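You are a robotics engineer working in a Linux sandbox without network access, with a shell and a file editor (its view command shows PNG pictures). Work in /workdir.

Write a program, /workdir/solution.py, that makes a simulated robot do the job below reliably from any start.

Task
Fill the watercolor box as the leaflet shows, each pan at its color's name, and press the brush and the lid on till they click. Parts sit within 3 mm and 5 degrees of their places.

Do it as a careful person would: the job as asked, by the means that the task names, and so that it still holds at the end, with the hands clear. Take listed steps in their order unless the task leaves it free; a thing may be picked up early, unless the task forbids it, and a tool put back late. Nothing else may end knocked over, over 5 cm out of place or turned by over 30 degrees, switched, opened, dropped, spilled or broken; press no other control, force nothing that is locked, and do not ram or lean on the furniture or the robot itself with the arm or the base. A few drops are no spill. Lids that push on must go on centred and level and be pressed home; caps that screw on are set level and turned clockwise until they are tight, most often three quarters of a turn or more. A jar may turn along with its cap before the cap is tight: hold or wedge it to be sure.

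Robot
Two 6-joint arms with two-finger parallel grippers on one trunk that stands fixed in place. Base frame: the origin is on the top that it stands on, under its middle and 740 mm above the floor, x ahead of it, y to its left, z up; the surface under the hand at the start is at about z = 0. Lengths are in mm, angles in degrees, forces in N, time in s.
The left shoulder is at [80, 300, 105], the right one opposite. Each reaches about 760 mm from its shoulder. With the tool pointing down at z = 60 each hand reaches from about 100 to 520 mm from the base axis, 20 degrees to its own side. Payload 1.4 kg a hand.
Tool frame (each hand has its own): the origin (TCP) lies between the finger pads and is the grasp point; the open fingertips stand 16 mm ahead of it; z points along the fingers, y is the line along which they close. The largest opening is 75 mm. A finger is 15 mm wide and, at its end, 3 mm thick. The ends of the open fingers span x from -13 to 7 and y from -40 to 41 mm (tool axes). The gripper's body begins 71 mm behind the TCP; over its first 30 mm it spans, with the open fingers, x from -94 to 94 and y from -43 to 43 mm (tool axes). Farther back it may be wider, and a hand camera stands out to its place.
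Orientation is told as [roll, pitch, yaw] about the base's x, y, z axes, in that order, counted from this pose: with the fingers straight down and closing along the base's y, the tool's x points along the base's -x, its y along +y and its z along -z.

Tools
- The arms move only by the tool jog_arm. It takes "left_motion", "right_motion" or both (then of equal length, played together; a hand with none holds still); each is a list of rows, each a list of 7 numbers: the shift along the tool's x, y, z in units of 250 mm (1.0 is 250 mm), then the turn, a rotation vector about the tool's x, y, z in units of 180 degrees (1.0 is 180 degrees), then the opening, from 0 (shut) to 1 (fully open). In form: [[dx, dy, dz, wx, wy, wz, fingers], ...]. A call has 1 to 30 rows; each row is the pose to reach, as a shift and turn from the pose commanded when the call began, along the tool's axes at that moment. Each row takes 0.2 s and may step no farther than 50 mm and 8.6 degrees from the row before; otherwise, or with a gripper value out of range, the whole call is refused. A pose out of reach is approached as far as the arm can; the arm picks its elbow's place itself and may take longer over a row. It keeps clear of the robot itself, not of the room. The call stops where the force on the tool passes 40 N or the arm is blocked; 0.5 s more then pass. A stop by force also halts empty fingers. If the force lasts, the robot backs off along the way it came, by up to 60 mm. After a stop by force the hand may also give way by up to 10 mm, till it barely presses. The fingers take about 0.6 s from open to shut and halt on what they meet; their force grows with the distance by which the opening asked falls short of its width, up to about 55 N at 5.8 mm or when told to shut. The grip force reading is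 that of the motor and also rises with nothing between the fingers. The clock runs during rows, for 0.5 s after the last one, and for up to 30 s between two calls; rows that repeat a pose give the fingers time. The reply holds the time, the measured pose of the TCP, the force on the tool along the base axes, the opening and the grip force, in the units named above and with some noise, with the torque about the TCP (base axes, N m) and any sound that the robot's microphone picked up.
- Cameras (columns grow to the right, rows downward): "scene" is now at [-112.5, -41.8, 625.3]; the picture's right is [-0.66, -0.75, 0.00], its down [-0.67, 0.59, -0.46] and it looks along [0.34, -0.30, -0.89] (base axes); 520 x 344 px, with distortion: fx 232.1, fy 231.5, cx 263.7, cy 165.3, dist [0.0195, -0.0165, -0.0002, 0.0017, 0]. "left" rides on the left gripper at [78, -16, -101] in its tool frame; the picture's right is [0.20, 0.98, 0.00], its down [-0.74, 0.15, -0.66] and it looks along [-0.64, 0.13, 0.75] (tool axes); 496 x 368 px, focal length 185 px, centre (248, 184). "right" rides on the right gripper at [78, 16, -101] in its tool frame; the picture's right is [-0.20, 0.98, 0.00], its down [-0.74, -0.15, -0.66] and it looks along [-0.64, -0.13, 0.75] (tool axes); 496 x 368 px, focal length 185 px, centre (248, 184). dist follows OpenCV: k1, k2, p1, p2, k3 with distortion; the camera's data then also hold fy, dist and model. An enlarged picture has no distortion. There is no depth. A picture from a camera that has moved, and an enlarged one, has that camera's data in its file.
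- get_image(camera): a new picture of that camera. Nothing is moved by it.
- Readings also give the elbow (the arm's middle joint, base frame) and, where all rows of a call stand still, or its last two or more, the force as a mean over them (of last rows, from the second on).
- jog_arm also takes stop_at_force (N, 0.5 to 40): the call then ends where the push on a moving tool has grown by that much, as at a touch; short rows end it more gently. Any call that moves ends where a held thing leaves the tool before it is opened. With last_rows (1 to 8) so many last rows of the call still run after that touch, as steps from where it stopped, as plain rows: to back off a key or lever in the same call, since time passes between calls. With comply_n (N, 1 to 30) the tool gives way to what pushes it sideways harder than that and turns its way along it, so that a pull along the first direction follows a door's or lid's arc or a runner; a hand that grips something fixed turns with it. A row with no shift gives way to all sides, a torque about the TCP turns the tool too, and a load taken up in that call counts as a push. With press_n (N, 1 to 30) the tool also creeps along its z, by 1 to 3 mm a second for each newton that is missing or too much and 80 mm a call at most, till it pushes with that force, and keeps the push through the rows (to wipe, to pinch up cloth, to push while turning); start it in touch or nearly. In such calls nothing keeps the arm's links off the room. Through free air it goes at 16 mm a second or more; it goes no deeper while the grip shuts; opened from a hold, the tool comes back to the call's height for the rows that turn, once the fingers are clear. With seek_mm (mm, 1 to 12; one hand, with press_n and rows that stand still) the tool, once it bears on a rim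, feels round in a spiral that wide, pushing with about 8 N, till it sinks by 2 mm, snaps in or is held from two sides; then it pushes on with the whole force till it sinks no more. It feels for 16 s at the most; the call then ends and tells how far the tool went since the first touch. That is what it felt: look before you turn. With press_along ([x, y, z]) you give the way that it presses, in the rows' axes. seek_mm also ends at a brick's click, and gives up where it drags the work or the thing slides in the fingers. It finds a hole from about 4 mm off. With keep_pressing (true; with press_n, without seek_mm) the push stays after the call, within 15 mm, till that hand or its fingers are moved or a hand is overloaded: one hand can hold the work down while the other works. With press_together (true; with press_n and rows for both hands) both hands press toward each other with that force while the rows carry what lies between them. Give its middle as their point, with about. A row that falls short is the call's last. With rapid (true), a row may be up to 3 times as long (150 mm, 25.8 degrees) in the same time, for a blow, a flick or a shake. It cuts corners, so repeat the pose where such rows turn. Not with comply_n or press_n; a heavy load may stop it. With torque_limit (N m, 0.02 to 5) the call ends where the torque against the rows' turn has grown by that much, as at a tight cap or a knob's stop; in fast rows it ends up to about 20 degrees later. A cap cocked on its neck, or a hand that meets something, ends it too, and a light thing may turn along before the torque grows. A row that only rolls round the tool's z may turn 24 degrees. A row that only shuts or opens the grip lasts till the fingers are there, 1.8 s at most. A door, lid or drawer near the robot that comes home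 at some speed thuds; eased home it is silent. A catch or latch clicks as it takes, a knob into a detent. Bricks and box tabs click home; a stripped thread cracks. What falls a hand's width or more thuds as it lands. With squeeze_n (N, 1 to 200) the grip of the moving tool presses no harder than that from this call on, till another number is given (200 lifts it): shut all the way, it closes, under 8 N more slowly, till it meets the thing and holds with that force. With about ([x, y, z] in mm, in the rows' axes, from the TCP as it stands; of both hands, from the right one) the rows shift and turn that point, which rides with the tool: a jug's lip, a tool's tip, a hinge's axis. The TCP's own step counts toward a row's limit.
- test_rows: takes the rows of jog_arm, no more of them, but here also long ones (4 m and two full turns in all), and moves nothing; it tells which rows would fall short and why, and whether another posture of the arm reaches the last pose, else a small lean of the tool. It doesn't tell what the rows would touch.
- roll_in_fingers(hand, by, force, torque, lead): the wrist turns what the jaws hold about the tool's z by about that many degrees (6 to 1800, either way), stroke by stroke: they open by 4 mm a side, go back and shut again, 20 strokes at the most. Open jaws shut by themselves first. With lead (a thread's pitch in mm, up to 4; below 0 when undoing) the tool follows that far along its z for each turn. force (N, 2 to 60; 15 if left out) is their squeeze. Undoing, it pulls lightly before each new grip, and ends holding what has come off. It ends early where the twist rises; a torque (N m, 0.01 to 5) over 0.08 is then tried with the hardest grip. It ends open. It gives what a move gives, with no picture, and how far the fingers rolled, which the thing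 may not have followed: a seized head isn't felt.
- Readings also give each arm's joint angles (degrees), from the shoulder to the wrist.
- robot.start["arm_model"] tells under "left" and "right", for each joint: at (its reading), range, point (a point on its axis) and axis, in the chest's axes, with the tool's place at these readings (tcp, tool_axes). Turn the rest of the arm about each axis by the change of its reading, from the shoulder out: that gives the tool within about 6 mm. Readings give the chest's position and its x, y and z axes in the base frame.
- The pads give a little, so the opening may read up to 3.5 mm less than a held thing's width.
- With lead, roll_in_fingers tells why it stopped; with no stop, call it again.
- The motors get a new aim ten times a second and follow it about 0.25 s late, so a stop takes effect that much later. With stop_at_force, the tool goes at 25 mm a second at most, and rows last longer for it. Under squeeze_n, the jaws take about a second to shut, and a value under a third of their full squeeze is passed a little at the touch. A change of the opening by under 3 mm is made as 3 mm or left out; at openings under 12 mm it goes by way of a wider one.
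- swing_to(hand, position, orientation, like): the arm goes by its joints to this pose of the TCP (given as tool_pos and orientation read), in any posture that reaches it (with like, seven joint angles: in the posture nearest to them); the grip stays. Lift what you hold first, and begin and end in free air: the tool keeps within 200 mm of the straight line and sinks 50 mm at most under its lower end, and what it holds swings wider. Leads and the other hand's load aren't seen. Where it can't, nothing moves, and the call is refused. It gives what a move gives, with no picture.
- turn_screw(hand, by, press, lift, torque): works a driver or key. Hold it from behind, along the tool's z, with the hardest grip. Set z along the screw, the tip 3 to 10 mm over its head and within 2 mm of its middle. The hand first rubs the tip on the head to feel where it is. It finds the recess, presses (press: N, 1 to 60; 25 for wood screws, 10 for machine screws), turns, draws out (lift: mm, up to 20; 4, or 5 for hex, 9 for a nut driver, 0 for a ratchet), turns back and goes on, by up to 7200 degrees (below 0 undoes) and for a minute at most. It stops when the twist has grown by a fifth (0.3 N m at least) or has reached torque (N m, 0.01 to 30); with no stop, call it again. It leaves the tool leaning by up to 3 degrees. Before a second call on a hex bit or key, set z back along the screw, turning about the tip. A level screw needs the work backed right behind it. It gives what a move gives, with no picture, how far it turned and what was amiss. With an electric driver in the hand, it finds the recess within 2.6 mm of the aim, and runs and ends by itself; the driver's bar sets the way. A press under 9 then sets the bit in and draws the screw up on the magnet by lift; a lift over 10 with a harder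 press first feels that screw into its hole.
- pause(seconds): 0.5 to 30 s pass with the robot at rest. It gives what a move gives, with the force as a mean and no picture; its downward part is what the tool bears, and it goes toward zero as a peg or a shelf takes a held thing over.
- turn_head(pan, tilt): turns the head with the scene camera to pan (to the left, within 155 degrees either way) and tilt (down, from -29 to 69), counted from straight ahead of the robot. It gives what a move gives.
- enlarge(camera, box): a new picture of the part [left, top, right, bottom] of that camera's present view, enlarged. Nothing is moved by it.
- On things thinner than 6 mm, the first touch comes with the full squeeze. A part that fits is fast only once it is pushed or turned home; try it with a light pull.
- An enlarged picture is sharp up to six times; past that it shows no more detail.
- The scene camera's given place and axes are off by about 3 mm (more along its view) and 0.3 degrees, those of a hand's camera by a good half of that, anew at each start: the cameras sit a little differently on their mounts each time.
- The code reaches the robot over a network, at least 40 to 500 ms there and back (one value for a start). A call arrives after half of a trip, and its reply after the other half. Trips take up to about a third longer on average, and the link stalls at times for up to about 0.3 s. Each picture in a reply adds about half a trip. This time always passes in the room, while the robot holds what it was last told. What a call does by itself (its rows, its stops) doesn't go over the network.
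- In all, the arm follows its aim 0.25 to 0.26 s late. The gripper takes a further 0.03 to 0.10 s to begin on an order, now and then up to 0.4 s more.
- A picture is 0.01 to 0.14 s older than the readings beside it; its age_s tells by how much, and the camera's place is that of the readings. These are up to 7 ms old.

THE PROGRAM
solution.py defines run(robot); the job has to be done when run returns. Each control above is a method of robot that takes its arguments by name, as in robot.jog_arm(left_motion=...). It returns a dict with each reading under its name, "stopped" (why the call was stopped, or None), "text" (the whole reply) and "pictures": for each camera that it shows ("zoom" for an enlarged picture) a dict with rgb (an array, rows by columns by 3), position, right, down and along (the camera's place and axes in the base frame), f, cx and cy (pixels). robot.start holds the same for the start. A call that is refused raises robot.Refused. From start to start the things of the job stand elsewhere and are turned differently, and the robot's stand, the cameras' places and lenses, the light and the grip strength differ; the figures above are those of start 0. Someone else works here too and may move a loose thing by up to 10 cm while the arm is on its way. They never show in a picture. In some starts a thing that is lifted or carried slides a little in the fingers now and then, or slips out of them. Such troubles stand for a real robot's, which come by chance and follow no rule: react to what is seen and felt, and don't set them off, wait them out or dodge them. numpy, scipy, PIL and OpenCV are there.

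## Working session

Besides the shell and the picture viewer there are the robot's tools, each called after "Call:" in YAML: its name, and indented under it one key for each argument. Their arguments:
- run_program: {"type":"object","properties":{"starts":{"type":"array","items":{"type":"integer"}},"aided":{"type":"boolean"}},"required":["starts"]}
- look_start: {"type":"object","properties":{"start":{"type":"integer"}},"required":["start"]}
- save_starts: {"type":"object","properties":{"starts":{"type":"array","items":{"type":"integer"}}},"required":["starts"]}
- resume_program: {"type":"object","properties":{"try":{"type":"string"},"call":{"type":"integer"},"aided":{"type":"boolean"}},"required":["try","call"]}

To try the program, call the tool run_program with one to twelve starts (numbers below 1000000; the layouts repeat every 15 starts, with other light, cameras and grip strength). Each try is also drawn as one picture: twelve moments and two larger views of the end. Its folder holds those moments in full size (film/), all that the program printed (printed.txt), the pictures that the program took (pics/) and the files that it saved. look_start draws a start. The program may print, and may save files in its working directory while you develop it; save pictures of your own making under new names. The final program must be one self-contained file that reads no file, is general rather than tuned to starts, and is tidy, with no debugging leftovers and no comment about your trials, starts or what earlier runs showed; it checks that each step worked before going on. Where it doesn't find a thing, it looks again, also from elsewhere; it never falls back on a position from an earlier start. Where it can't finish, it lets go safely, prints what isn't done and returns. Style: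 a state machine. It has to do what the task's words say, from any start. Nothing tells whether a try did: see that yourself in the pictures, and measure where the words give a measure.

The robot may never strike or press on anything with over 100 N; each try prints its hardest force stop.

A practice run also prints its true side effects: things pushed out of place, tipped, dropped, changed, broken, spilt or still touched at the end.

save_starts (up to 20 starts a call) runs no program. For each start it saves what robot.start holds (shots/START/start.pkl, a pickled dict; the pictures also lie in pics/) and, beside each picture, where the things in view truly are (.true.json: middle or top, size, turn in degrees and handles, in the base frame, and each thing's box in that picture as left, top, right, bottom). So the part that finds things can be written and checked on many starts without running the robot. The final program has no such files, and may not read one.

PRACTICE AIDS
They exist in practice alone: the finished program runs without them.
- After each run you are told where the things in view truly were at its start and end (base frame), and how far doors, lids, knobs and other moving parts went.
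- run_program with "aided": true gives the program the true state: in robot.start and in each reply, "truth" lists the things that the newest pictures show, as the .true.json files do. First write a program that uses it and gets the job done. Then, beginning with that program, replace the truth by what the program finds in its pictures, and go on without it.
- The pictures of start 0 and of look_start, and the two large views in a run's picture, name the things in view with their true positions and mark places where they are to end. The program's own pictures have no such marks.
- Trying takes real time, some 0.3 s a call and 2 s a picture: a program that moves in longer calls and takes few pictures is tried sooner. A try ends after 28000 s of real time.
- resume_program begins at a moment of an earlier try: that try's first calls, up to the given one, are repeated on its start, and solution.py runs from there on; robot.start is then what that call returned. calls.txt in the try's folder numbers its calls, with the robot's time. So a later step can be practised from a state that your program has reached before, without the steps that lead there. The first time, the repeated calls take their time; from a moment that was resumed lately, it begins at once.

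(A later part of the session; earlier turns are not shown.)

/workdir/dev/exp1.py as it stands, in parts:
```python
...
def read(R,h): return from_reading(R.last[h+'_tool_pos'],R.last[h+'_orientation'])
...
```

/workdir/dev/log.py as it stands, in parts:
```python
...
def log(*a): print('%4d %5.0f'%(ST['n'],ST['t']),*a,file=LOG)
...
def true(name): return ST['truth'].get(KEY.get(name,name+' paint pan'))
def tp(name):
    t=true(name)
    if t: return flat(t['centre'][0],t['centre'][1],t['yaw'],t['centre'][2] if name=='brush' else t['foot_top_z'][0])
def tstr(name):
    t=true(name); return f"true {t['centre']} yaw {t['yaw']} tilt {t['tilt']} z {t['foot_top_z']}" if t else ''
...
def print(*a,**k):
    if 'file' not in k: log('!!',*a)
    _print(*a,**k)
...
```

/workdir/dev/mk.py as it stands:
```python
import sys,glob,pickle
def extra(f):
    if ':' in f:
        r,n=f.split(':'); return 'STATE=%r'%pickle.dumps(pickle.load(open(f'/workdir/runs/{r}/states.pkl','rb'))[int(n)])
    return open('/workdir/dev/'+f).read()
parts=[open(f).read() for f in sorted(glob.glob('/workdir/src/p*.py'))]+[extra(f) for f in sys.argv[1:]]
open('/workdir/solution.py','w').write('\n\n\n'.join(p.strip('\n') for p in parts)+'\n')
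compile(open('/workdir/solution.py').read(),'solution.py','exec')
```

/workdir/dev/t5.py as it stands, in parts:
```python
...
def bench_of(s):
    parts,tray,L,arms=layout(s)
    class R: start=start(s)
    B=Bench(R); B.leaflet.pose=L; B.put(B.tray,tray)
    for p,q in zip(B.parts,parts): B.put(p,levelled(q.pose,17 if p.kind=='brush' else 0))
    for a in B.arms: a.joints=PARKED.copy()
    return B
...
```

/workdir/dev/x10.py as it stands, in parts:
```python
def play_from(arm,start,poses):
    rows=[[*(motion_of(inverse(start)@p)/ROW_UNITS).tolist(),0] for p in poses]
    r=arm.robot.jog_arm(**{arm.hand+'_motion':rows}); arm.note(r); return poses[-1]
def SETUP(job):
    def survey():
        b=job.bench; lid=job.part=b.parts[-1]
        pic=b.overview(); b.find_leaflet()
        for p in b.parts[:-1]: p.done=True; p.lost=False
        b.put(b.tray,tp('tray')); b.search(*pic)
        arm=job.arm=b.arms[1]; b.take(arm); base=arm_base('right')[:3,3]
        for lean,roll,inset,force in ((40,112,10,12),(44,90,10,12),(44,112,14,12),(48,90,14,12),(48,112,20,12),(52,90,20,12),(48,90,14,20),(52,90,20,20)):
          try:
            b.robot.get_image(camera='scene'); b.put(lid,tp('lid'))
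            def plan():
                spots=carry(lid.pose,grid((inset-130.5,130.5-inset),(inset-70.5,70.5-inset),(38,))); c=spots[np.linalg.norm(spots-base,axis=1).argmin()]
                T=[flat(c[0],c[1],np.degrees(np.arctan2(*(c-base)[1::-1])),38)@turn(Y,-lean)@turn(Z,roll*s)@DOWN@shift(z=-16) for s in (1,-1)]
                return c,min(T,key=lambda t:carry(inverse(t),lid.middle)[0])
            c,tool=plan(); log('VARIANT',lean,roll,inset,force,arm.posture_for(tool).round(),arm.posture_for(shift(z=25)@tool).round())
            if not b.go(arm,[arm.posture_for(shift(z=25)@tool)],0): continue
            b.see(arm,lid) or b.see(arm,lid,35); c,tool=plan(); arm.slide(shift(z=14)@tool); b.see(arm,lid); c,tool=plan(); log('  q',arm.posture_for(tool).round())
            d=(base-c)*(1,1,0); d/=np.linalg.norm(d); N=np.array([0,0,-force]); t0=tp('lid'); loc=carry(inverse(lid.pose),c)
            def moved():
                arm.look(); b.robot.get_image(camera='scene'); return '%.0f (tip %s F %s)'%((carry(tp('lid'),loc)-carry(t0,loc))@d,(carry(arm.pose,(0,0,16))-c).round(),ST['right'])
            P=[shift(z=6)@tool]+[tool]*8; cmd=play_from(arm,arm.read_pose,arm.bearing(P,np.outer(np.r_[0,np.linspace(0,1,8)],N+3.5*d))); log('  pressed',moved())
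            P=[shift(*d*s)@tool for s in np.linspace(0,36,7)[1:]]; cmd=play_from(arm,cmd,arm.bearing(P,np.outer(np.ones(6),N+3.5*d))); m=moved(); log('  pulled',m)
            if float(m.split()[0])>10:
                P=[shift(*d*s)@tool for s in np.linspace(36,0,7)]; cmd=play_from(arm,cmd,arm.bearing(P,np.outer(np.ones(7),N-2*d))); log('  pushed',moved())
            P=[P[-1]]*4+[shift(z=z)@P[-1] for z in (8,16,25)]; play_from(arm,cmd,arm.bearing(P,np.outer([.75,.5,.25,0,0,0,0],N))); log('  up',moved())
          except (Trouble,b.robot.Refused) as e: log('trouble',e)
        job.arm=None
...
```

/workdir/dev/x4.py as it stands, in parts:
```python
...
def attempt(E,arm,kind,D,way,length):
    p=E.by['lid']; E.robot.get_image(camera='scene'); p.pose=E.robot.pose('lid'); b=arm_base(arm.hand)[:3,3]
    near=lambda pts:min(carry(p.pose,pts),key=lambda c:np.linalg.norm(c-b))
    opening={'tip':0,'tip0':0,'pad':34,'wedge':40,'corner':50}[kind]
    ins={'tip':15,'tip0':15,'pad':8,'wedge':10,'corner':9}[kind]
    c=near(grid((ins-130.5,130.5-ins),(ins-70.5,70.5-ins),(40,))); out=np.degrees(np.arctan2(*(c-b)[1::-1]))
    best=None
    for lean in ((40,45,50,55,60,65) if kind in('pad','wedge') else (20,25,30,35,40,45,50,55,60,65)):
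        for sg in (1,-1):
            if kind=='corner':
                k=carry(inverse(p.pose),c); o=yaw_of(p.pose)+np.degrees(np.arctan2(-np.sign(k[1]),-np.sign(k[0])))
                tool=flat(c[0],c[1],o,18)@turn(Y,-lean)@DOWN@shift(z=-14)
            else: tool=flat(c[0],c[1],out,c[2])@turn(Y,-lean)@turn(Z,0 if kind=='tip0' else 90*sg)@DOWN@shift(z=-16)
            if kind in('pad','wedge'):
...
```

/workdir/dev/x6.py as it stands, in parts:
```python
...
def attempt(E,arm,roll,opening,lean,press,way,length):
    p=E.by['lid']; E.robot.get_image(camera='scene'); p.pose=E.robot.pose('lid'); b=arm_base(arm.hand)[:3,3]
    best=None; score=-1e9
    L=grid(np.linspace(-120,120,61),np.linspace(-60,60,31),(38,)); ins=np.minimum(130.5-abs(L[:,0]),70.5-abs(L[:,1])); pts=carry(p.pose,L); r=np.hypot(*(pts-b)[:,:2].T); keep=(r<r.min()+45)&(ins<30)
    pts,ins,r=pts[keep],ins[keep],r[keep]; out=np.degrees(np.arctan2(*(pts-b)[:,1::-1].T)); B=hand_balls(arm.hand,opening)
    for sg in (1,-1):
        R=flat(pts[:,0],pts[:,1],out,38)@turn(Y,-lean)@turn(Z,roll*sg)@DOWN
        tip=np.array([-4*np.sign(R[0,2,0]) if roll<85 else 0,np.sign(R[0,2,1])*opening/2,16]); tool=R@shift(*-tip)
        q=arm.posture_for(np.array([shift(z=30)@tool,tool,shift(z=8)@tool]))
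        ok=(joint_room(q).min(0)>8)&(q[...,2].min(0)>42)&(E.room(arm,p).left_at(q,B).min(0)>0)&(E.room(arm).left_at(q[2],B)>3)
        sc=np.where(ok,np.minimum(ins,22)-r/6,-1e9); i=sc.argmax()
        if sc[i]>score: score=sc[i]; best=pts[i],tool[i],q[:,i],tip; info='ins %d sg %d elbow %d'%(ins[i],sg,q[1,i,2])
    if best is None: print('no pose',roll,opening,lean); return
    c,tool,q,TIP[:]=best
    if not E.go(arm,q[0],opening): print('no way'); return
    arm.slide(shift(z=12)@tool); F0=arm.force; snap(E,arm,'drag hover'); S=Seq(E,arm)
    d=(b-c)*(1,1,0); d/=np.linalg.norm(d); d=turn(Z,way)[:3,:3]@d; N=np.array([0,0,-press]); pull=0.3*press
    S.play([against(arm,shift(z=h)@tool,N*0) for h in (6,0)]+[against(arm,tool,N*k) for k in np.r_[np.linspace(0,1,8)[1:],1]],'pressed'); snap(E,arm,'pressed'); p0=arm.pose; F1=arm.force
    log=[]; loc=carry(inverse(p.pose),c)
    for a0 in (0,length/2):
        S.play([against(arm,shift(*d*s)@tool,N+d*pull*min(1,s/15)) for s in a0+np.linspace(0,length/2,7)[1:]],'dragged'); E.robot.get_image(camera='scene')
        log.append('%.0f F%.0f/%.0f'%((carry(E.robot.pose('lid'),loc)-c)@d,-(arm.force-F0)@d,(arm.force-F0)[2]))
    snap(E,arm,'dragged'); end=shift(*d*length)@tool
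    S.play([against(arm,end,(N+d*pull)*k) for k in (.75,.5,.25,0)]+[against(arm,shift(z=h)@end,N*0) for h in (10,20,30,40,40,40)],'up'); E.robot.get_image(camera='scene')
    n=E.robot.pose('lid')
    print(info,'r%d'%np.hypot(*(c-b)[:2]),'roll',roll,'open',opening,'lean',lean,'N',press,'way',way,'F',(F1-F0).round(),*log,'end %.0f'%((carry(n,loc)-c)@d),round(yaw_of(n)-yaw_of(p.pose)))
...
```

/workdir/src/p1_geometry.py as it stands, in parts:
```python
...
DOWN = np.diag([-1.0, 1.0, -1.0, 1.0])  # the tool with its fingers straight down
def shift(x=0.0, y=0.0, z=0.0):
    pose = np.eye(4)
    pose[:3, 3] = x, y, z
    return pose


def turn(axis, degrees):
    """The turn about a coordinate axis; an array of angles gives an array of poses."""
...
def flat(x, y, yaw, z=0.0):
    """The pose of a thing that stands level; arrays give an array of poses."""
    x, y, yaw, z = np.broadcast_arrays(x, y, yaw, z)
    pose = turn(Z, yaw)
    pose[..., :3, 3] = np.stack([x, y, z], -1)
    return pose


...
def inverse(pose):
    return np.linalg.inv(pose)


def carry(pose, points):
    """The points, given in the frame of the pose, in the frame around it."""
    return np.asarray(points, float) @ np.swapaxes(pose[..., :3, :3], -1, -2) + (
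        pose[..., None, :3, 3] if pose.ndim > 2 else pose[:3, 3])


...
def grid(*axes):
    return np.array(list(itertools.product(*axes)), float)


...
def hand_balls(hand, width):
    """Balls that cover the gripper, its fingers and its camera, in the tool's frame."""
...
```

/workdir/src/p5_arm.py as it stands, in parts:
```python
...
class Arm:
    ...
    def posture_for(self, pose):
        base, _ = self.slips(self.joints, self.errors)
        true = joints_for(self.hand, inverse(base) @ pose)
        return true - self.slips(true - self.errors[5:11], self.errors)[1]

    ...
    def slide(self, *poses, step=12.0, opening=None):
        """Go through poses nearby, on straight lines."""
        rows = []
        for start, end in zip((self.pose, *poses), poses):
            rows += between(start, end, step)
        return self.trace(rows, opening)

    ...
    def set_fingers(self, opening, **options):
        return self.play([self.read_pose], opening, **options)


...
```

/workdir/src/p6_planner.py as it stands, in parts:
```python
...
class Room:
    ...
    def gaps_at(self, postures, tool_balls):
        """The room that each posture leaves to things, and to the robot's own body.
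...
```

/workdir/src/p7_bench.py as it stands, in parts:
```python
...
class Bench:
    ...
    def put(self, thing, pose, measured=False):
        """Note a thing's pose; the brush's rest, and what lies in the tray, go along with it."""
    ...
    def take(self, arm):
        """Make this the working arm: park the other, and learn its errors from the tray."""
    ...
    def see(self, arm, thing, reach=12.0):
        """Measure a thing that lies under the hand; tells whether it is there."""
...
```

```bash
cd /workdir; cut -c1-200 runs/030_start7/log.txt | grep -v " go "
```

```text
  13   588   leaflet (548,185,-1.2|1)
  13   588   search lid:3
  14   588   tips right 0.79/1.00/1 [ 0.3 -0.2  1.7]
  16   604   tray 0.91/0.74/4 [-0.1 -0.1  0.   0.  -0.  -0. ]
  18   608   tray 0.92/0.58/4 [-0.6  0.5  0.3  0.3 -0.   0. ]
  20   614   tray 0.83/0.90/4 [-0.2 -0.4 -0.   0.1  0.  -0.1]
  20   614   taught right 3 1.7 [-6.9  1.4 -3.8  0.5 -0.4  0.5 -0.5  0.2 -2.2 -0.6 -1.2  0.   0.   0.2 -0.1]
  21   614 VARIANT 40 112 10 12 [  21.   64.   38.   40.    3. -108.] [  21.   65.   30.   46.    3. -108.]
  24   621   see True 0.97/1.00/2 (776,21,0.0|86) (776,23,-0.1|85) true [776.0, 21.0, 30.0] yaw 86.0 tilt 0 z [0.0, 60.0]
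  26   623   see True 0.96/1.00/2 (776,23,-0.1|85) (774,25,-0.0|85) true [776.0, 21.0, 30.0] yaw 86.0 tilt 0 z [0.0, 60.0]
  26   623   q [  22.   64.   39.   40.    3. -108.]
  29   627   pressed 0 (tip [ -7.  -4. -11.] F [-0.2, 0.7, 16.8])
  32   630   pulled 0 (tip [-60. -19. -40.] F [8.3, 2.1, 3.7])
  35   634   up 0 (tip [-34. -11.  24.] F [-2.0, -0.9, -2.0])
  36   634 VARIANT 44 90 10 12 [ 21.  65.  38.  36.   4. -86.] [ 21.  66.  30.  43.   4. -86.]
  38   637   see False 0.00/1.00/2 (776,21,0.0|86) (776,21,0.0|86) true [776.0, 21.0, 30.0] yaw 86.0 tilt 0 z [0.0, 60.0]
  39   637   see True 0.97/1.00/4 (776,21,0.0|86) (774,20,0.6|84) true [776.0, 21.0, 30.0] yaw 86.0 tilt 0 z [0.0, 60.0]
  41   640   see False 0.13/1.00/2 (774,20,0.6|84) (774,20,0.6|84) true [776.0, 21.0, 30.0] yaw 86.0 tilt 0 z [0.0, 60.0]
  41   640   q [ 22.  62.  42.  34.   4. -86.]
  44   643   pressed 0 (tip [ -7.  -4. -14.] F [-3.4, -1.0, 16.6])
  45   646    STOP stopped in row 4 (right hand): the force on the tool passed its limit at 40 N (the readings are from after the
  47   646   pulled 1 (tip [-33. -11. -40.] F [1.7, 1.3, 0.4])
  50   649   up 1 (tip [ 5.  3. 47.] F [-7.6, -3.8, -1.6])
  51   649 VARIANT 44 112 14 12 [  21.   61.   47.   30.    4. -108.] [  21.   61.   42.   35.    4. -108.]
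  53   653   see True 0.98/1.00/2 (775,21,0.0|86) (775,22,-0.7|85) true [775.0, 21.0, 30.0] yaw 86.0 tilt 0 z [0.0, 60.0]
  55   655   see True 0.97/1.00/2 (775,22,-0.7|85) (775,22,-0.8|85) true [775.0, 21.0, 30.0] yaw 86.0 tilt 0 z [0.0, 60.0]
  55   655   q [  22.   61.   48.   30.    4. -108.]
  58   658   pressed 0 (tip [ -6.  -3. -11.] F [-3.6, -1.6, 17.7])
  59   662    STOP stopped in row 6 (right hand): the force on the tool passed its limit at 40 N (the readings are from after the
  61   662   pulled 45 (tip [-53. -13. -37.] F [-5.1, -1.6, -0.5])
  64   665   pushed 12 (tip [ -8.   6. -23.] F [-8.9, -3.1, 0.1])
  67   669   up -18 (tip [16. 10. 59.] F [-5.4, -2.4, -2.7])
  68   669 VARIANT 48 90 14 12 [29. 44. 80. 11. -3. 87.] [29. 42. 77. 16. -3. 87.]
  71   678   see False 0.13/1.00/2 (688,20,-21.0|136) (688,20,-21.0|136) true [688.0, 20.0, 30.0] yaw 136.0 tilt 161 z [-21.0, 81.0]
  72   678   see True 0.85/0.38/4 (688,20,-21.0|136) (694,-17,-20.8|147) true [688.0, 20.0, 30.0] yaw 136.0 tilt 161 z [-21.0, 81.0]
  74   681   see False 0.13/1.00/2 (694,-17,-20.8|147) (694,-17,-20.8|147) true [688.0, 20.0, 30.0] yaw 136.0 tilt 161 z [-21.0, 81.0]
  74   681   q [24. 37. 92.  7. -4. 87.]
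  77   685   pressed 0 (tip [-28. -17. -19.] F [1.1, 0.2, 8.6])
  80   688   pulled 0 (tip [-55. -34. -18.] F [6.2, 2.0, 3.2])
  83   692   up 0 (tip [-29. -19.  46.] F [-1.6, 0.0, -0.8])
  84   692 VARIANT 48 112 20 12 [ 29.  44.  83.   9.  -3. 110.] [ 29.  42.  80.  13.  -3. 110.]
  86   695   see False 0.40/1.00/2 (688,20,-21.0|136) (688,20,-21.0|136) true [688.0, 20.0, 30.0] yaw 136.0 tilt 161 z [-21.0, 81.0]
  87   695   see False 0.42/1.00/4 (688,20,-21.0|136) (688,20,-21.0|136) true [688.0, 20.0, 30.0] yaw 136.0 tilt 161 z [-21.0, 81.0]
  89   698   see False 0.30/1.00/2 (688,20,-21.0|136) (688,20,-21.0|136) true [688.0, 20.0, 30.0] yaw 136.0 tilt 161 z [-21.0, 81.0]
  89   698   q [ 29.  44.  83.   9.  -3. 110.]
  92   701   pressed 6 (tip [-8. -5.  5.] F [-5.0, -4.3, 17.1])
  95   704   pulled 93 (tip [-46. -33. -15.] F [4.0, 2.8, 5.8])
  98   708   pushed 61 (tip [-18. -11. -14.] F [-5.3, -4.4, 7.8])
 101   712   up -2 (tip [ 1.  0. 44.] F [-1.7, -1.0, -1.8])
 102   712 VARIANT 52 90 20 12 [28. 44. 83.  5. -4. 88.] [28. 42. 80.  9. -4. 88.]
 104   715   see False 0.15/1.00/2 (701,46,-1.0|152) (701,46,-1.0|152) true [701.0, 46.0, 30.0] yaw 152.0 tilt 180 z [0.0, 60.0]
 105   715   see False 0.23/1.00/4 (701,46,-1.0|152) (701,46,-1.0|152) true [701.0, 46.0, 30.0] yaw 152.0 tilt 180 z [0.0, 60.0]
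 107   717   see False 0.07/1.00/2 (701,46,-1.0|152) (701,46,-1.0|152) true [701.0, 45.0, 30.0] yaw 152.0 tilt 177 z [-3.0, 64.0]
 107   717   q [28. 44. 83.  5. -4. 88.]
 110   720   pressed 9 (tip [ -8.  -5. -18.] F [1.4, 0.9, 15.2])
 113   724   pulled 82 (tip [-48. -34. -37.] F [4.2, 1.7, 6.6])
 116   727   pushed 55 (tip [-18. -13. -35.] F [-8.5, -4.9, 8.6])
 119   731   up 54 (tip [ 0. -0. 23.] F [2.7, 2.0, -1.5])
 120   731 VARIANT 48 90 14 20 [26. 33. 98.  4. -4. 87.] [26. 31. 96.  9. -4. 87.]
 122   734   see False 0.32/1.00/2 (659,-32,0.0|136) (659,-32,0.0|136) true [659.0, -32.0, 71.0] yaw 136.0 tilt 90 z [0.0, 141.0]
 123   734   see True 0.87/0.37/4 (659,-32,0.0|136) (657,-82,-0.8|145) true [659.0, -32.0, 71.0] yaw 136.0 tilt 90 z [0.0, 141.0]
 125   738   see False 0.36/1.00/2 (657,-82,-0.8|145) (657,-82,-0.8|145) true [659.0, -32.0, 71.0] yaw 136.0 tilt 90 z [0.0, 141.0]
 125   738   q [ 20.  25. 110.  -0.  -4.  87.]
 128   741   pressed 0 (tip [-34. -17. -43.] F [-1.2, -2.4, 18.8])
 131   744   pulled 0 (tip [-58. -32. -41.] F [6.5, 4.6, 8.8])
 134   748   up 0 (tip [-32. -18.  26.] F [-2.8, -0.6, -2.6])
 135   748 VARIANT 52 90 20 20 [ 26.  33. 101.  -3.  -4.  88.] [26. 31. 99.  2. -4. 88.]
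 137   751   see False 0.00/1.00/2 (659,-32,0.0|136) (659,-32,0.0|136) true [659.0, -32.0, 71.0] yaw 136.0 tilt 90 z [0.0, 141.0]
 138   751   see True 0.85/0.37/4 (659,-32,0.0|136) (641,-63,-1.1|145) true [659.0, -32.0, 71.0] yaw 136.0 tilt 90 z [0.0, 141.0]
 140   754   see False 0.35/1.00/2 (641,-63,-1.1|145) (641,-63,-1.1|145) true [659.0, -32.0, 71.0] yaw 136.0 tilt 90 z [0.0, 141.0]
 140   754   q [ 22.  25. 114.  -8.  -5.  87.]
 143   758   pressed 0 (tip [-30. -14. -43.] F [-0.7, -1.4, 17.6])
 146   761   pulled 0 (tip [-57. -34. -43.] F [6.3, 4.8, 9.0])
 149   765   up 0 (tip [-30. -19.  26.] F [0.6, -0.4, -2.2])
 149   765 FINISH lid 
 150   770 !! Not done: lid
```

```bash
cd /workdir; python3 - <<'E'
s=open('dev/x10.py').read()
s=s.replace("for lean,roll,inset,force in ((40,112,10,12),(44,90,10,12),(44,112,14,12),(48,90,14,12),(48,112,20,12),(52,90,20,12),(48,90,14,20),(52,90,20,20)):",
"for lean,roll,ins,inset,force,way in ((55,90,25,32,8,0),(50,112,25,32,8,0),(47,112,22,28,8,0),(50,90,22,24,8,0),(44,112,30,17,8,65),(47,90,30,17,8,65),(55,112,25,40,12,0)):")
s=s.replace("b.put(lid,tp('lid'))\n","b.put(lid,tp('lid'))\n            if true('lid')['tilt']>5: break\n")
s=s.replace("grid((inset-130.5,130.5-inset),","grid((ins-130.5,130.5-ins),").replace("d/=np.linalg.norm(d);","d/=np.linalg.norm(d); d=turn(Z,way)[:3,:3]@d;").replace("log('VARIANT',lean,roll,inset,force,","log('VARIANT',lean,roll,ins,inset,force,way,")
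s=s.replace("N+3.5*d","N+.3*force*d").replace("return '%.0f (tip %s F %s)'%(","return '%.0f (tip %s F %s) %s'%(").replace("ST['right'])","ST['right'],tstr('lid'))")
s=s.replace("            b.see(arm,lid) or b.see(arm,lid,35); c,tool=plan(); arm.slide(shift(z=14)@tool); b.see(arm,lid); c,tool=plan();","            b.see(arm,lid); c,tool=plan();")
open('dev/x10.py','w').write(s)
E
cd dev; python3 mk.py log.py x10.py
```

```text
(no output)
```

Call:
resume_program:
  try: "025_start7"
  call: 411
  aided: true

```text
start 7: the program ran to its end; ended at 670 s after 65 calls; force stops 0; side effects: none; picture: runs/031_start7/film.png
truly, at the start (base frame, mm): watercolor tray middle [523.0, -121.0, 14.0], turned 143.0 degrees; yellow paint pan middle [376.0, 64.0, 7.0], turned 63.0 degrees; orange paint pan middle [234.0, -151.0, 7.0], turned -157.0 degrees; red paint pan middle [167.0, 48.0, 7.0], turned -19.0 degrees; pink paint pan middle [103.0, -20.0, 7.0], turned -11.0 degrees; purple paint pan middle [179.0, -262.0, 7.0], turned -75.0 degrees; blue paint pan middle [347.0, 121.0, 7.0], turned 167.0 degrees; teal paint pan middle [219.0, 57.0, 7.0], turned -28.0 degrees; green paint pan middle [313.0, 46.0, 7.0], turned -6.0 degrees; brown paint pan middle [341.0, -29.0, 7.0], turned 95.0 degrees; black paint pan middle [208.0, -20.0, 7.0], turned -34.0 degrees; amber vial middle [273.0, -14.0, 15.0], turned -178.0 degrees; steel water cup middle [464.0, 87.0, 14.0], turned 91.0 degrees; square mixing dish middle [267.0, 239.0, 9.0], turned -10.0 degrees; travel brush middle [576.0, 102.0, 17.0], turned -30.0 degrees; clear lid middle [776.0, 21.0, 30.0], turned 86.0 degrees
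truly, at the end (base frame, mm): watercolor tray middle [237.0, -22.0, 14.0], turned 143.0 degrees; yellow paint pan middle [299.0, -109.0, 15.0], turned -37.0 degrees; orange paint pan middle [276.0, -91.0, 15.0], turned 143.0 degrees; red paint pan middle [253.0, -73.0, 15.0], turned -38.0 degrees; pink paint pan middle [230.0, -56.0, 15.0], turned -37.0 degrees; purple paint pan middle [207.0, -38.0, 15.0], turned 143.0 degrees; blue paint pan middle [337.0, -60.0, 15.0], turned 143.0 degrees; teal paint pan middle [314.0, -42.0, 15.0], turned -37.0 degrees; green paint pan middle [291.0, -24.0, 15.0], turned -37.0 degrees; brown paint pan middle [268.0, -7.0, 15.0], turned 143.0 degrees; black paint pan middle [245.0, 11.0, 15.0], turned 143.0 degrees; amber vial middle [174.0, -18.0, 23.0], turned 145.0 degrees; steel water cup middle [139.0, 13.0, 22.0], turned 68.0 degrees; square mixing dish middle [179.0, 61.0, 17.0], turned -37.0 degrees; travel brush middle [266.0, -44.0, 23.0], turned 142.0 degrees; clear lid middle [774.0, 17.0, 30.0], turned 86.0 degrees
Not done: lid
real 124 sim 670
```

```bash
cd /workdir; cut -c1-170 runs/031_start7/log.txt | grep -v " go " | tail -n +8
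```

```text
  21   612 VARIANT 55 90 25 32 8 0 [ 22.  62.  51.  14.   4. -87.] [ 22.  61.  47.  19.   4. -87.]
  22   612 VARIANT 50 112 25 32 8 0 [  21.   63.   48.   21.    4. -109.] [  21.   62.   44.   26.    4. -109.]
  23   612 VARIANT 47 112 22 28 8 0 [  21.   64.   44.   27.    4. -109.] [  21.   64.   39.   33.    4. -108.]
  24   612 VARIANT 50 90 22 24 8 0 [ 22.  64.  45.  24.   4. -86.] [ 22.  63.  39.  30.   4. -86.]
  25   612 VARIANT 44 112 30 17 8 65 [  22.   65.   41.   33.    4. -108.] [  22.   65.   34.   39.    4. -108.]
  28   622   see True 0.97/1.00/2 (776,21,0.0|86) (776,23,-0.1|85) true [776.0, 21.0, 30.0] yaw 86.0 tilt 0 z [0.0, 60.0]
  28   622   q [  23.   65.   40.   33.    3. -108.]
  31   625   pressed 0 (tip [-1. -5. -6.] F [0.1, 2.1, 10.5]) true [776.0, 21.0, 30.0] yaw 86.0 tilt 0 z [0.0, 60.0]
  34   629   pulled 13 (tip [ -4. -29.  -7.] F [6.2, 6.9, 7.2]) true [773.0, 9.0, 30.0] yaw 87.0 tilt 0 z [0.0, 60.0]
  37   632   pushed 4 (tip [ 1. -7. -6.] F [-5.2, -6.9, 9.9]) true [778.0, 18.0, 30.0] yaw 87.0 tilt 0 z [0.0, 60.0]
  40   636   up 3 (tip [ 1. -0. 24.] F [7.6, 3.6, 0.9]) true [778.0, 19.0, 30.0] yaw 87.0 tilt 0 z [0.0, 60.0]
  41   636 VARIANT 47 90 30 17 8 65 [ 22.  68.  34.  34.   4. -86.] [ 22.  70.  23.  42.   4. -86.]
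  43   640   see True 0.94/0.66/2 (778,19,0.0|87) (776,19,-1.0|85) true [778.0, 19.0, 30.0] yaw 87.0 tilt 0 z [0.0, 60.0]
  43   640   q [ 23.  66.  38.  32.   4. -86.]
  46   643   pressed 0 (tip [-21. -15. -36.] F [-11.6, -1.6, 3.9]) true [778.0, 19.0, 30.0] yaw 87.0 tilt 0 z [0.0, 60.0]
  49   646   pulled 0 (tip [-26. -41. -36.] F [3.6, 3.8, 1.3]) true [778.0, 19.0, 30.0] yaw 87.0 tilt 0 z [0.0, 60.0]
  52   650   up 0 (tip [ -4. -36.  23.] F [-0.1, 0.1, -0.9]) true [778.0, 19.0, 30.0] yaw 87.0 tilt 0 z [0.0, 60.0]
  53   650 VARIANT 55 112 25 40 12 0 [  21.   64.   51.   12.    4. -109.] [  21.   63.   48.   17.    4. -109.]
  55   654   see True 0.99/0.94/2 (778,19,0.0|87) (776,24,0.5|86) true [778.0, 19.0, 30.0] yaw 87.0 tilt 0 z [0.0, 60.0]
  55   654   q [  21.   64.   52.   12.    4. -109.]
  58   657   pressed 0 (tip [ -2.  -4. -10.] F [-2.8, -0.4, 18.0]) true [778.0, 19.0, 30.0] yaw 87.0 tilt 0 z [0.0, 60.0]
  61   660   pulled 6 (tip [-35. -12. -10.] F [5.7, 1.5, 11.8]) true [774.0, 17.0, 30.0] yaw 86.0 tilt 0 z [0.0, 60.0]
  64   664   up 6 (tip [-35. -11.  23.] F [0.9, -0.1, -2.8]) true [774.0, 17.0, 30.0] yaw 86.0 tilt 0 z [0.0, 60.0]
  64   664 FINISH lid 
  65   670 !! Not done: lid
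```

```bash
cd /workdir; cut -c1-170 runs/031_start7/log.txt | sed -n 1,22p; cd dev; cat > t9.py <<'E'
from t5 import *
B=bench_of(7); lid=B.parts[-1]
for p in B.parts[:-1]: p.done=True
B.put(B.tray,flat(237,-22,143)); arm=B.arms[1]; arm.looks=3
arm.joints=np.array([ 61,18,84,63,0,57.])
room=B.room(arm); balls=hand_balls('right',75)
for q in ([ 22.,61,47,19,4,-87],[  21.,62,44,26,4,-109],[  22.,65,34,39,4,-108]):
    print(room.gaps_at([arm.joints,q],balls),room.gaps_at([arm.joints,q],hand_balls('right',0)))
E
python3 t9.py
```

```text
  13   588   leaflet (548,185,-1.2|1)
  13   588   search lid:3
  14   588   tips right 0.79/1.00/1 [ 0.2 -0.2  1.7]
  15   603   go right True [57. 30. 69. 82.  0. -0.]
  16   603   tray 0.92/0.75/4 [-0.1 -0.1  0.   0.  -0.  -0. ]
  17   606   go right True [ 67.  21.  82.  80.   0. -59.]
  18   606   tray 0.94/0.58/4 [-0.6  0.6  0.4  0.3 -0.1  0.1]
  19   612   go right True [45. 21. 81. 80.  1. 59.]
  20   612   tray 0.82/0.90/4 [-0.1 -0.3  0.   0.1  0.  -0.1]
  20   612   taught right 3 1.8 [-6.3  1.8 -4.1  0.6 -0.5  0.6 -0.4  0.2 -2.1 -0.6 -1.2  0.   0.   0.2 -0.2]
  21   612 VARIANT 55 90 25 32 8 0 [ 22.  62.  51.  14.   4. -87.] [ 22.  61.  47.  19.   4. -87.]
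  21   612   go right False [45. 21. 81. 80.  1. 59.]
  22   612 VARIANT 50 112 25 32 8 0 [  21.   63.   48.   21.    4. -109.] [  21.   62.   44.   26.    4. -109.]
  22   612   go right False [45. 21. 81. 80.  1. 59.]
  23   612 VARIANT 47 112 22 28 8 0 [  21.   64.   44.   27.    4. -109.] [  21.   64.   39.   33.    4. -108.]
  23   612   go right False [45. 21. 81. 80.  1. 59.]
  24   612 VARIANT 50 90 22 24 8 0 [ 22.  64.  45.  24.   4. -86.] [ 22.  63.  39.  30.   4. -86.]
  24   612   go right False [45. 21. 81. 80.  1. 59.]
  25   612 VARIANT 44 112 30 17 8 65 [  22.   65.   41.   33.    4. -108.] [  22.   65.   34.   39.    4. -108.]
  27   622   go right True [  22.   63.   38.   37.    4. -108.]
  28   622   see True 0.97/1.00/2 (776,21,0.0|86) (776,23,-0.1|85) true [776.0, 21.0, 30.0] yaw 86.0 tilt 0 z [0.0, 60.0]
  28   622   q [  23.   65.   40.   33.    3. -108.]
[[44.   -9.54]
 [55.   55.  ]] [[44.   20.45]
 [55.   55.  ]]
[[44.    4.09]
 [55.   55.  ]] [[44.  19.6]
 [55.  55. ]]
[[44.    4.24]
 [55.   55.  ]] [[44.   18.14]
 [55.   55.  ]]
```

```bash
cd /workdir; python3 - <<'E'
s=open('dev/x10.py').read()
import re
s=re.sub(r"force,way in \(.*\):","force,way in ((52,112,25,34,12,0),(50,112,25,32,12,0),(47,112,22,28,12,0),(50,90,25,28,12,30),(47,112,30,26,12,45),(44,112,30,22,12,65)):",s)
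s=s.replace("b.take(arm);","b.take(arm); arm.set_fingers(0);")
open('dev/x10.py','w').write(s)
E
cd dev; python3 mk.py log.py x10.py
```

```text
(no output)
```

Call:
resume_program:
  try: "025_start7"
  call: 411
  aided: true

```text
start 7: the program ran to its end; ended at 714 s after 99 calls; force stops 1, the hardest at 40 N; side effects: none; picture: runs/032_start7/film.png
truly, at the start (base frame, mm): watercolor tray middle [523.0, -121.0, 14.0], turned 143.0 degrees; yellow paint pan middle [376.0, 64.0, 7.0], turned 63.0 degrees; orange paint pan middle [234.0, -151.0, 7.0], turned -157.0 degrees; red paint pan middle [167.0, 48.0, 7.0], turned -19.0 degrees; pink paint pan middle [103.0, -20.0, 7.0], turned -11.0 degrees; purple paint pan middle [179.0, -262.0, 7.0], turned -75.0 degrees; blue paint pan middle [347.0, 121.0, 7.0], turned 167.0 degrees; teal paint pan middle [219.0, 57.0, 7.0], turned -28.0 degrees; green paint pan middle [313.0, 46.0, 7.0], turned -6.0 degrees; brown paint pan middle [341.0, -29.0, 7.0], turned 95.0 degrees; black paint pan middle [208.0, -20.0, 7.0], turned -34.0 degrees; amber vial middle [273.0, -14.0, 15.0], turned -178.0 degrees; steel water cup middle [464.0, 87.0, 14.0], turned 91.0 degrees; square mixing dish middle [267.0, 239.0, 9.0], turned -10.0 degrees; travel brush middle [576.0, 102.0, 17.0], turned -30.0 degrees; clear lid middle [776.0, 21.0, 30.0], turned 86.0 degrees
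truly, at the end (base frame, mm): watercolor tray middle [237.0, -22.0, 14.0], turned 143.0 degrees; yellow paint pan middle [299.0, -109.0, 15.0], turned -37.0 degrees; orange paint pan middle [276.0, -91.0, 15.0], turned 143.0 degrees; red paint pan middle [253.0, -73.0, 15.0], turned -38.0 degrees; pink paint pan middle [230.0, -56.0, 15.0], turned -37.0 degrees; purple paint pan middle [207.0, -38.0, 15.0], turned 143.0 degrees; blue paint pan middle [337.0, -60.0, 15.0], turned 143.0 degrees; teal paint pan middle [314.0, -42.0, 15.0], turned -37.0 degrees; green paint pan middle [291.0, -24.0, 15.0], turned -37.0 degrees; brown paint pan middle [268.0, -7.0, 15.0], turned 143.0 degrees; black paint pan middle [245.0, 11.0, 15.0], turned 143.0 degrees; amber vial middle [174.0, -18.0, 23.0], turned 145.0 degrees; steel water cup middle [139.0, 13.0, 22.0], turned 68.0 degrees; square mixing dish middle [179.0, 61.0, 17.0], turned -37.0 degrees; travel brush middle [266.0, -44.0, 23.0], turned 142.0 degrees; clear lid middle [783.0, 17.0, 30.0], turned 86.0 degrees
Not done: lid
real 195 sim 713
```

```bash
cd /workdir; cut -c1-170 runs/032_start7/log.txt | grep -v " go " | tail -n +8
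```

```text
  22   616 VARIANT 52 112 25 34 12 0 [  21.   63.   51.   17.    4. -109.] [  21.   61.   48.   21.    4. -109.]
  25   623   see True 0.98/1.00/2 (776,21,0.0|86) (775,23,-0.0|85) true [776.0, 21.0, 30.0] yaw 86.0 tilt 0 z [0.0, 60.0]
  25   623   q [  22.   62.   52.   17.    4. -109.]
  28   626   pressed 0 (tip [ -2.  -3. -11.] F [0.3, 1.7, 14.2]) true [776.0, 21.0, 30.0] yaw 86.0 tilt 0 z [0.0, 60.0]
  31   630   pulled 1 (tip [-36. -14. -13.] F [2.1, 0.0, 12.5]) true [775.0, 21.0, 30.0] yaw 86.0 tilt 0 z [0.0, 60.0]
  34   633   up 1 (tip [-33. -11.  22.] F [-2.4, -1.3, -2.2]) true [775.0, 21.0, 30.0] yaw 86.0 tilt 0 z [0.0, 60.0]
  35   633 VARIANT 50 112 25 32 12 0 [  21.   63.   48.   21.    4. -108.] [  21.   62.   44.   26.    4. -108.]
  37   637   see True 0.98/1.00/2 (775,21,0.0|86) (774,25,-0.2|85) true [775.0, 21.0, 30.0] yaw 86.0 tilt 0 z [0.0, 60.0]
  37   637   q [  22.   63.   48.   21.    4. -108.]
  40   640   pressed 0 (tip [ -4.  -2. -10.] F [-4.4, -0.6, 16.2]) true [775.0, 21.0, 30.0] yaw 86.0 tilt 0 z [0.0, 60.0]
  41   644    STOP stopped in row 6 (right hand): the force on the tool passed its limit at 40 N (the readings are from after the
  43   644   pulled 0 (tip [-51. -16. -36.] F [-5.3, -2.3, 0.5]) true [775.0, 20.0, 30.0] yaw 86.0 tilt 0 z [0.0, 60.0]
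  46   647   up 0 (tip [-22.  -5.  64.] F [-0.6, -0.2, -0.9]) true [775.0, 20.0, 30.0] yaw 86.0 tilt 0 z [0.0, 60.0]
  47   647 VARIANT 47 112 22 28 12 0 [  21.   65.   43.   28.    4. -108.] [  21.   64.   38.   33.    4. -108.]
  49   651   see True 0.97/1.00/2 (775,20,0.0|86) (775,21,-0.3|85) true [775.0, 20.0, 30.0] yaw 86.0 tilt 0 z [0.0, 60.0]
  49   651   q [  22.   64.   44.   27.    4. -108.]
  52   655   pressed 0 (tip [ -2.  -3. -10.] F [-5.0, -1.1, 18.2]) true [775.0, 20.0, 30.0] yaw 86.0 tilt 0 z [0.0, 60.0]
  55   658   pulled 1 (tip [-55. -19. -41.] F [-0.9, -0.6, 6.9]) true [775.0, 20.0, 30.0] yaw 85.0 tilt 0 z [0.0, 60.0]
  58   661   up 1 (tip [-34. -12.  20.] F [-0.8, -0.7, -2.6]) true [775.0, 20.0, 30.0] yaw 85.0 tilt 0 z [0.0, 60.0]
  59   661 VARIANT 50 90 25 28 12 30 [ 22.  66.  41.  26.   4. -86.] [ 22.  66.  35.  32.   4. -86.]
  61   665   see True 0.96/0.45/2 (775,20,0.0|85) (771,20,0.7|85) true [775.0, 20.0, 30.0] yaw 85.0 tilt 0 z [0.0, 60.0]
  61   665   q [ 22.  64.  44.  25.   4. -86.]
  64   668   pressed -1 (tip [ -3.  -4. -12.] F [-3.0, 0.0, 17.6]) true [775.0, 20.0, 30.0] yaw 86.0 tilt 0 z [0.0, 60.0]
  67   672   pulled 20 (tip [-23. -22. -11.] F [1.4, 2.7, 10.7]) true [761.0, 6.0, 30.0] yaw 85.0 tilt 0 z [0.0, 60.0]
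  70   675   pushed 1 (tip [ -1.  -4. -11.] F [-9.5, -4.8, 15.2]) true [778.0, 16.0, 30.0] yaw 85.0 tilt 0 z [0.0, 60.0]
  73   678   up 1 (tip [ 2.  1. 22.] F [-7.5, -3.9, -0.8]) true [778.0, 16.0, 30.0] yaw 85.0 tilt 0 z [0.0, 60.0]
  74   678 VARIANT 47 112 30 26 12 45 [  22.   65.   42.   29.    4. -108.] [  22.   65.   36.   34.    4. -108.]
  76   682   see True 0.97/1.00/2 (778,16,0.0|85) (779,17,0.1|85) true [778.0, 16.0, 30.0] yaw 85.0 tilt 0 z [0.0, 60.0]
  76   682   q [  22.   66.   41.   29.    4. -108.]
  79   685   pressed 0 (tip [-3. -5. -9.] F [-1.9, 2.0, 16.5]) true [778.0, 16.0, 30.0] yaw 85.0 tilt 0 z [0.0, 60.0]
  82   688   pulled 0 (tip [-36. -47. -41.] F [0.3, 0.1, 7.6]) true [778.0, 16.0, 30.0] yaw 85.0 tilt 0 z [0.0, 60.0]
  85   692   up 0 (tip [-15. -32.  22.] F [-0.5, 0.5, -0.2]) true [778.0, 16.0, 30.0] yaw 85.0 tilt 0 z [0.0, 60.0]
  86   692 VARIANT 44 112 30 22 12 65 [  22.   68.   34.   36.    3. -108.] [  22.   70.   25.   44.    3. -108.]
  88   696   see False 0.05/1.00/2 (778,16,0.0|85) (778,16,0.0|85) true [778.0, 16.0, 30.0] yaw 85.0 tilt 0 z [0.0, 60.0]
  88   696   q [  22.   68.   34.   36.    3. -108.]
  91   699   pressed -1 (tip [ 0. -6. -8.] F [1.7, 2.6, 12.4]) true [783.0, 17.0, 30.0] yaw 86.0 tilt 0 z [0.0, 60.0]
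  94   703   pulled -1 (tip [-24. -48. -39.] F [5.4, 2.4, 4.7]) true [783.0, 17.0, 30.0] yaw 86.0 tilt 0 z [0.0, 60.0]
  97   706   up -1 (tip [ -2. -35.  26.] F [-2.3, -0.6, -1.3]) true [783.0, 17.0, 30.0] yaw 86.0 tilt 0 z [0.0, 60.0]
  97   706 FINISH lid 
  99   713 !! Not done: lid
```

```bash
cd /workdir; python3 - <<'E'
s=open('dev/x10.py').read()
import re
s=re.sub(r"force,way in \(.*\):","force,way in ((55,90,30,38,20,20),(55,80,30,36,12,20),(52,90,27,32,20,20),(52,90,27,32,12,20),(52,80,25,28,12,20),(50,90,25,28,18,0),(50,90,25,28,12,0),(50,90,25,28,7,20)):",s)
s=s.replace("np.linspace(0,36,7)","np.linspace(0,24,7)").replace("np.linspace(36,0,7)","np.linspace(24,0,7)").replace(">10:",">7:")
open('dev/x10.py','w').write(s)
E
cd dev; python3 mk.py log.py x10.py
```

```text
(no output)
```

Call:
resume_program:
  try: "025_start7"
  call: 411
  aided: true

```text
start 7: the program ran to its end; ended at 707 s after 97 calls; force stops 0; side effects: none; picture: runs/033_start7/film.png
truly, at the start (base frame, mm): watercolor tray middle [523.0, -121.0, 14.0], turned 143.0 degrees; yellow paint pan middle [376.0, 64.0, 7.0], turned 63.0 degrees; orange paint pan middle [234.0, -151.0, 7.0], turned -157.0 degrees; red paint pan middle [167.0, 48.0, 7.0], turned -19.0 degrees; pink paint pan middle [103.0, -20.0, 7.0], turned -11.0 degrees; purple paint pan middle [179.0, -262.0, 7.0], turned -75.0 degrees; blue paint pan middle [347.0, 121.0, 7.0], turned 167.0 degrees; teal paint pan middle [219.0, 57.0, 7.0], turned -28.0 degrees; green paint pan middle [313.0, 46.0, 7.0], turned -6.0 degrees; brown paint pan middle [341.0, -29.0, 7.0], turned 95.0 degrees; black paint pan middle [208.0, -20.0, 7.0], turned -34.0 degrees; amber vial middle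 [273.0, -14.0, 15.0], turned -178.0 degrees; steel water cup middle [464.0, 87.0, 14.0], turned 91.0 degrees; square mixing dish middle [267.0, 239.0, 9.0], turned -10.0 degrees; travel brush middle [576.0, 102.0, 17.0], turned -30.0 degrees; clear lid middle [776.0, 21.0, 30.0], turned 86.0 degrees
truly, at the end (base frame, mm): watercolor tray middle [237.0, -22.0, 14.0], turned 143.0 degrees; yellow paint pan middle [299.0, -109.0, 15.0], turned -37.0 degrees; orange paint pan middle [276.0, -91.0, 15.0], turned 143.0 degrees; red paint pan middle [253.0, -73.0, 15.0], turned -38.0 degrees; pink paint pan middle [230.0, -56.0, 15.0], turned -37.0 degrees; purple paint pan middle [207.0, -38.0, 15.0], turned 143.0 degrees; blue paint pan middle [337.0, -60.0, 15.0], turned 143.0 degrees; teal paint pan middle [314.0, -42.0, 15.0], turned -37.0 degrees; green paint pan middle [291.0, -24.0, 15.0], turned -37.0 degrees; brown paint pan middle [268.0, -7.0, 15.0], turned 143.0 degrees; black paint pan middle [245.0, 11.0, 15.0], turned 143.0 degrees; amber vial middle [174.0, -18.0, 23.0], turned 145.0 degrees; steel water cup middle [139.0, 13.0, 22.0], turned 68.0 degrees; square mixing dish middle [179.0, 61.0, 17.0], turned -37.0 degrees; travel brush middle [266.0, -44.0, 23.0], turned 142.0 degrees; clear lid middle [782.0, 32.0, 30.0], turned 86.0 degrees
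Not done: lid
real 185 sim 707
```

```bash
cd /workdir; cut -c1-130 runs/033_start7/log.txt | grep -v " go \|  see \|  up " | tail -n +8
```

```text
  22   617 VARIANT 55 90 30 38 20 20 [ 22.  65.  45.  17.   4. -87.] [ 22.  64.  41.  22.   4. -87.]
  25   624   q [ 22.  68.  39.  19.   4. -87.]
  28   627   pressed 0 (tip [ -9.  -6. -28.] F [1.1, 4.2, 23.3]) true [776.0, 21.0, 30.0] yaw 86.0 tilt 0 z [0.0, 60.0]
  29   631    STOP stopped in row 6 (right hand): the arm was blocked (hand on something outside); the commanded pose is now the 
  31   631   pulled 0 (tip [-12. -11.  -7.] F [-2.8, 0.4, 1.3]) true [776.0, 21.0, 30.0] yaw 86.0 tilt 0 z [0.0, 60.0]
  32   631 trouble row 1 steps farther than a row can; nothing moved
  33   631 VARIANT 55 80 30 36 12 20 [ 22.  66.  42.  19.   4. -77.] [ 22.  66.  37.  24.   4. -77.]
  35   635   q [ 22.  66.  42.  19.   4. -77.]
  38   638   pressed 0 (tip [ -5.  -6. -14.] F [1.0, 2.4, 14.0]) true [776.0, 21.0, 30.0] yaw 86.0 tilt 0 z [0.0, 60.0]
  41   642   pulled 1 (tip [-21. -16. -13.] F [6.1, 3.6, 10.5]) true [775.0, 20.0, 30.0] yaw 86.0 tilt 0 z [0.0, 60.0]
  45   645 VARIANT 52 90 27 32 20 20 [ 22.  65.  43.  22.   4. -87.] [ 22.  65.  38.  27.   4. -87.]
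  47   648   q [ 22.  65.  43.  22.   4. -87.]
  50   652   pressed 0 (tip [-10.  -8. -27.] F [-4.0, 1.2, 20.6]) true [775.0, 20.0, 30.0] yaw 86.0 tilt 0 z [0.0, 60.0]
  53   655   pulled 0 (tip [-24. -17. -21.] F [7.1, 4.2, 19.5]) true [775.0, 20.0, 30.0] yaw 86.0 tilt 0 z [0.0, 60.0]
  54   655 trouble row 1 steps farther than a row can; nothing moved
  55   655 VARIANT 52 90 27 32 12 20 [ 22.  65.  44.  21.   4. -87.] [ 22.  64.  39.  27.   4. -86.]
  57   659   q [ 22.  65.  44.  21.   4. -87.]
  58   659 trouble row 1 steps farther than a row can; nothing moved
  59   659 VARIANT 52 80 25 28 12 20 [ 22.  65.  42.  23.   4. -77.] [ 22.  65.  37.  29.   4. -77.]
  61   663   q [ 22.  65.  42.  23.   4. -77.]
  64   666   pressed -4 (tip [ -9. -15. -21.] F [-1.8, -0.5, 18.3]) true [776.0, 27.0, 30.0] yaw 85.0 tilt 0 z [0.0, 60.0]
  67   669   pulled -4 (tip [-42. -28. -45.] F [7.5, 3.2, 4.2]) true [776.0, 27.0, 30.0] yaw 85.0 tilt 0 z [0.0, 60.0]
  71   673 VARIANT 50 90 25 28 18 0 [ 22.  66.  40.  26.   4. -86.] [ 22.  66.  33.  32.   4. -86.]
  73   676   q [ 22.  63.  46.  24.   4. -86.]
  76   680   pressed -1 (tip [ -8.  -4. -21.] F [2.1, 0.6, 21.3]) true [777.0, 27.0, 30.0] yaw 85.0 tilt 0 z [0.0, 60.0]
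  79   683   pulled 0 (tip [-47. -18. -49.] F [2.5, 1.4, 13.2]) true [776.0, 27.0, 30.0] yaw 85.0 tilt 0 z [0.0, 60.0]
  80   683 trouble row 1 steps farther than a row can; nothing moved
  81   683 VARIANT 50 90 25 28 12 0 [ 22.  66.  40.  27.   4. -86.] [ 22.  66.  34.  33.   4. -86.]
  83   687   q [ 22.  66.  40.  27.   4. -86.]
  84   687 trouble row 1 steps farther than a row can; nothing moved
  85   687 VARIANT 50 90 25 28 7 20 [ 22.  70.  33.  30.   4. -86.] [ 22.  72.  23.  38.   4. -86.]
  87   691   q [ 22.  70.  33.  30.   4. -86.]
  90   694   pressed -2 (tip [ -2.  -2. -10.] F [0.7, 1.3, 7.0]) true [782.0, 32.0, 30.0] yaw 86.0 tilt 0 z [0.0, 60.0]
  93   698   pulled -2 (tip [-20. -15. -11.] F [7.8, 2.9, 6.7]) true [782.0, 32.0, 30.0] yaw 86.0 tilt 0 z [0.0, 60.0]
  96   701 FINISH lid 
  97   707 !! Not done: lid
```

```bash
cd /workdir; python3 - <<'E'
s=open('dev/x10.py').read()
import re
s=re.sub(r"for lean,roll,ins,inset,force,way in \(.*\):","for lean,roll,ins,inset,force,way,op in ((50,90,25,15,10,50,38),(50,90,25,15,6,50,38),(46,90,25,17,10,30,40),(50,90,25,15,10,20,38),(54,90,20,12,8,50,36),(46,90,20,17,7,0,40)):",s)
s=s.replace("arm.set_fingers(0);","arm.set_fingers(38);").replace(".tolist(),0]",".tolist(),arm.opening/75]").replace("inset,force,way,arm","inset,force,way,op,arm")
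s=s.replace("@DOWN@shift(z=-16) for s in (1,-1)]","@DOWN for s in (1,-1)]; T=[t@shift(0,-np.sign(t[2,1])*op/2,-16) for t in T]")
s=s.replace("arm.posture_for(shift(z=25)@tool)],0)","arm.posture_for(shift(-8,0,40)@tool)],op)").replace("P=[shift(z=6)@tool]+[tool]*8;","arm.slide(shift(-4,0,14)@tool); b.see(arm,lid); c,tool=plan(); P=[shift(z=6)@tool]+[tool]*8;")
s=s.replace("(carry(arm.pose,(0,0,16))-c)","(carry(arm.pose,carry(inverse(tool),c))-c)").replace("for z in (8,16,25)]","for z in (12,24,40)]").replace("np.linspace(0,24,7)","np.linspace(0,30,7)").replace("np.linspace(24,0,7)","np.linspace(30,0,7)")
open('dev/x10.py','w').write(s)
E
cd dev; python3 mk.py log.py x10.py
```

```text
(no output)
```

Call:
resume_program:
  try: "025_start7"
  call: 411
  aided: true

```text
start 7: the program ran to its end; ended at 720 s after 106 calls; force stops 0; side effects: none; picture: runs/034_start7/film.png
truly, at the start (base frame, mm): watercolor tray middle [523.0, -121.0, 14.0], turned 143.0 degrees; yellow paint pan middle [376.0, 64.0, 7.0], turned 63.0 degrees; orange paint pan middle [234.0, -151.0, 7.0], turned -157.0 degrees; red paint pan middle [167.0, 48.0, 7.0], turned -19.0 degrees; pink paint pan middle [103.0, -20.0, 7.0], turned -11.0 degrees; purple paint pan middle [179.0, -262.0, 7.0], turned -75.0 degrees; blue paint pan middle [347.0, 121.0, 7.0], turned 167.0 degrees; teal paint pan middle [219.0, 57.0, 7.0], turned -28.0 degrees; green paint pan middle [313.0, 46.0, 7.0], turned -6.0 degrees; brown paint pan middle [341.0, -29.0, 7.0], turned 95.0 degrees; black paint pan middle [208.0, -20.0, 7.0], turned -34.0 degrees; amber vial middle [273.0, -14.0, 15.0], turned -178.0 degrees; steel water cup middle [464.0, 87.0, 14.0], turned 91.0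 degrees; square mixing dish middle [267.0, 239.0, 9.0], turned -10.0 degrees; travel brush middle [576.0, 102.0, 17.0], turned -30.0 degrees; clear lid middle [776.0, 21.0, 30.0], turned 86.0 degrees
truly, at the end (base frame, mm): watercolor tray middle [237.0, -22.0, 14.0], turned 143.0 degrees; yellow paint pan middle [299.0, -109.0, 15.0], turned -37.0 degrees; orange paint pan middle [276.0, -91.0, 15.0], turned 143.0 degrees; red paint pan middle [253.0, -73.0, 15.0], turned -38.0 degrees; pink paint pan middle [230.0, -56.0, 15.0], turned -37.0 degrees; purple paint pan middle [207.0, -38.0, 15.0], turned 143.0 degrees; blue paint pan middle [337.0, -60.0, 15.0], turned 143.0 degrees; teal paint pan middle [314.0, -42.0, 15.0], turned -37.0 degrees; green paint pan middle [291.0, -24.0, 15.0], turned -37.0 degrees; brown paint pan middle [268.0, -7.0, 15.0], turned 143.0 degrees; black paint pan middle [245.0, 11.0, 15.0], turned 143.0 degrees; amber vial middle [174.0, -18.0, 23.0], turned 145.0 degrees; steel water cup middle [139.0, 13.0, 22.0], turned 68.0 degrees; square mixing dish middle [179.0, 61.0, 17.0], turned -37.0 degrees; travel brush middle [266.0, -44.0, 23.0], turned 142.0 degrees; clear lid middle [776.0, 21.0, 30.0], turned 86.0 degrees
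Not done: lid
real 203 sim 720
```

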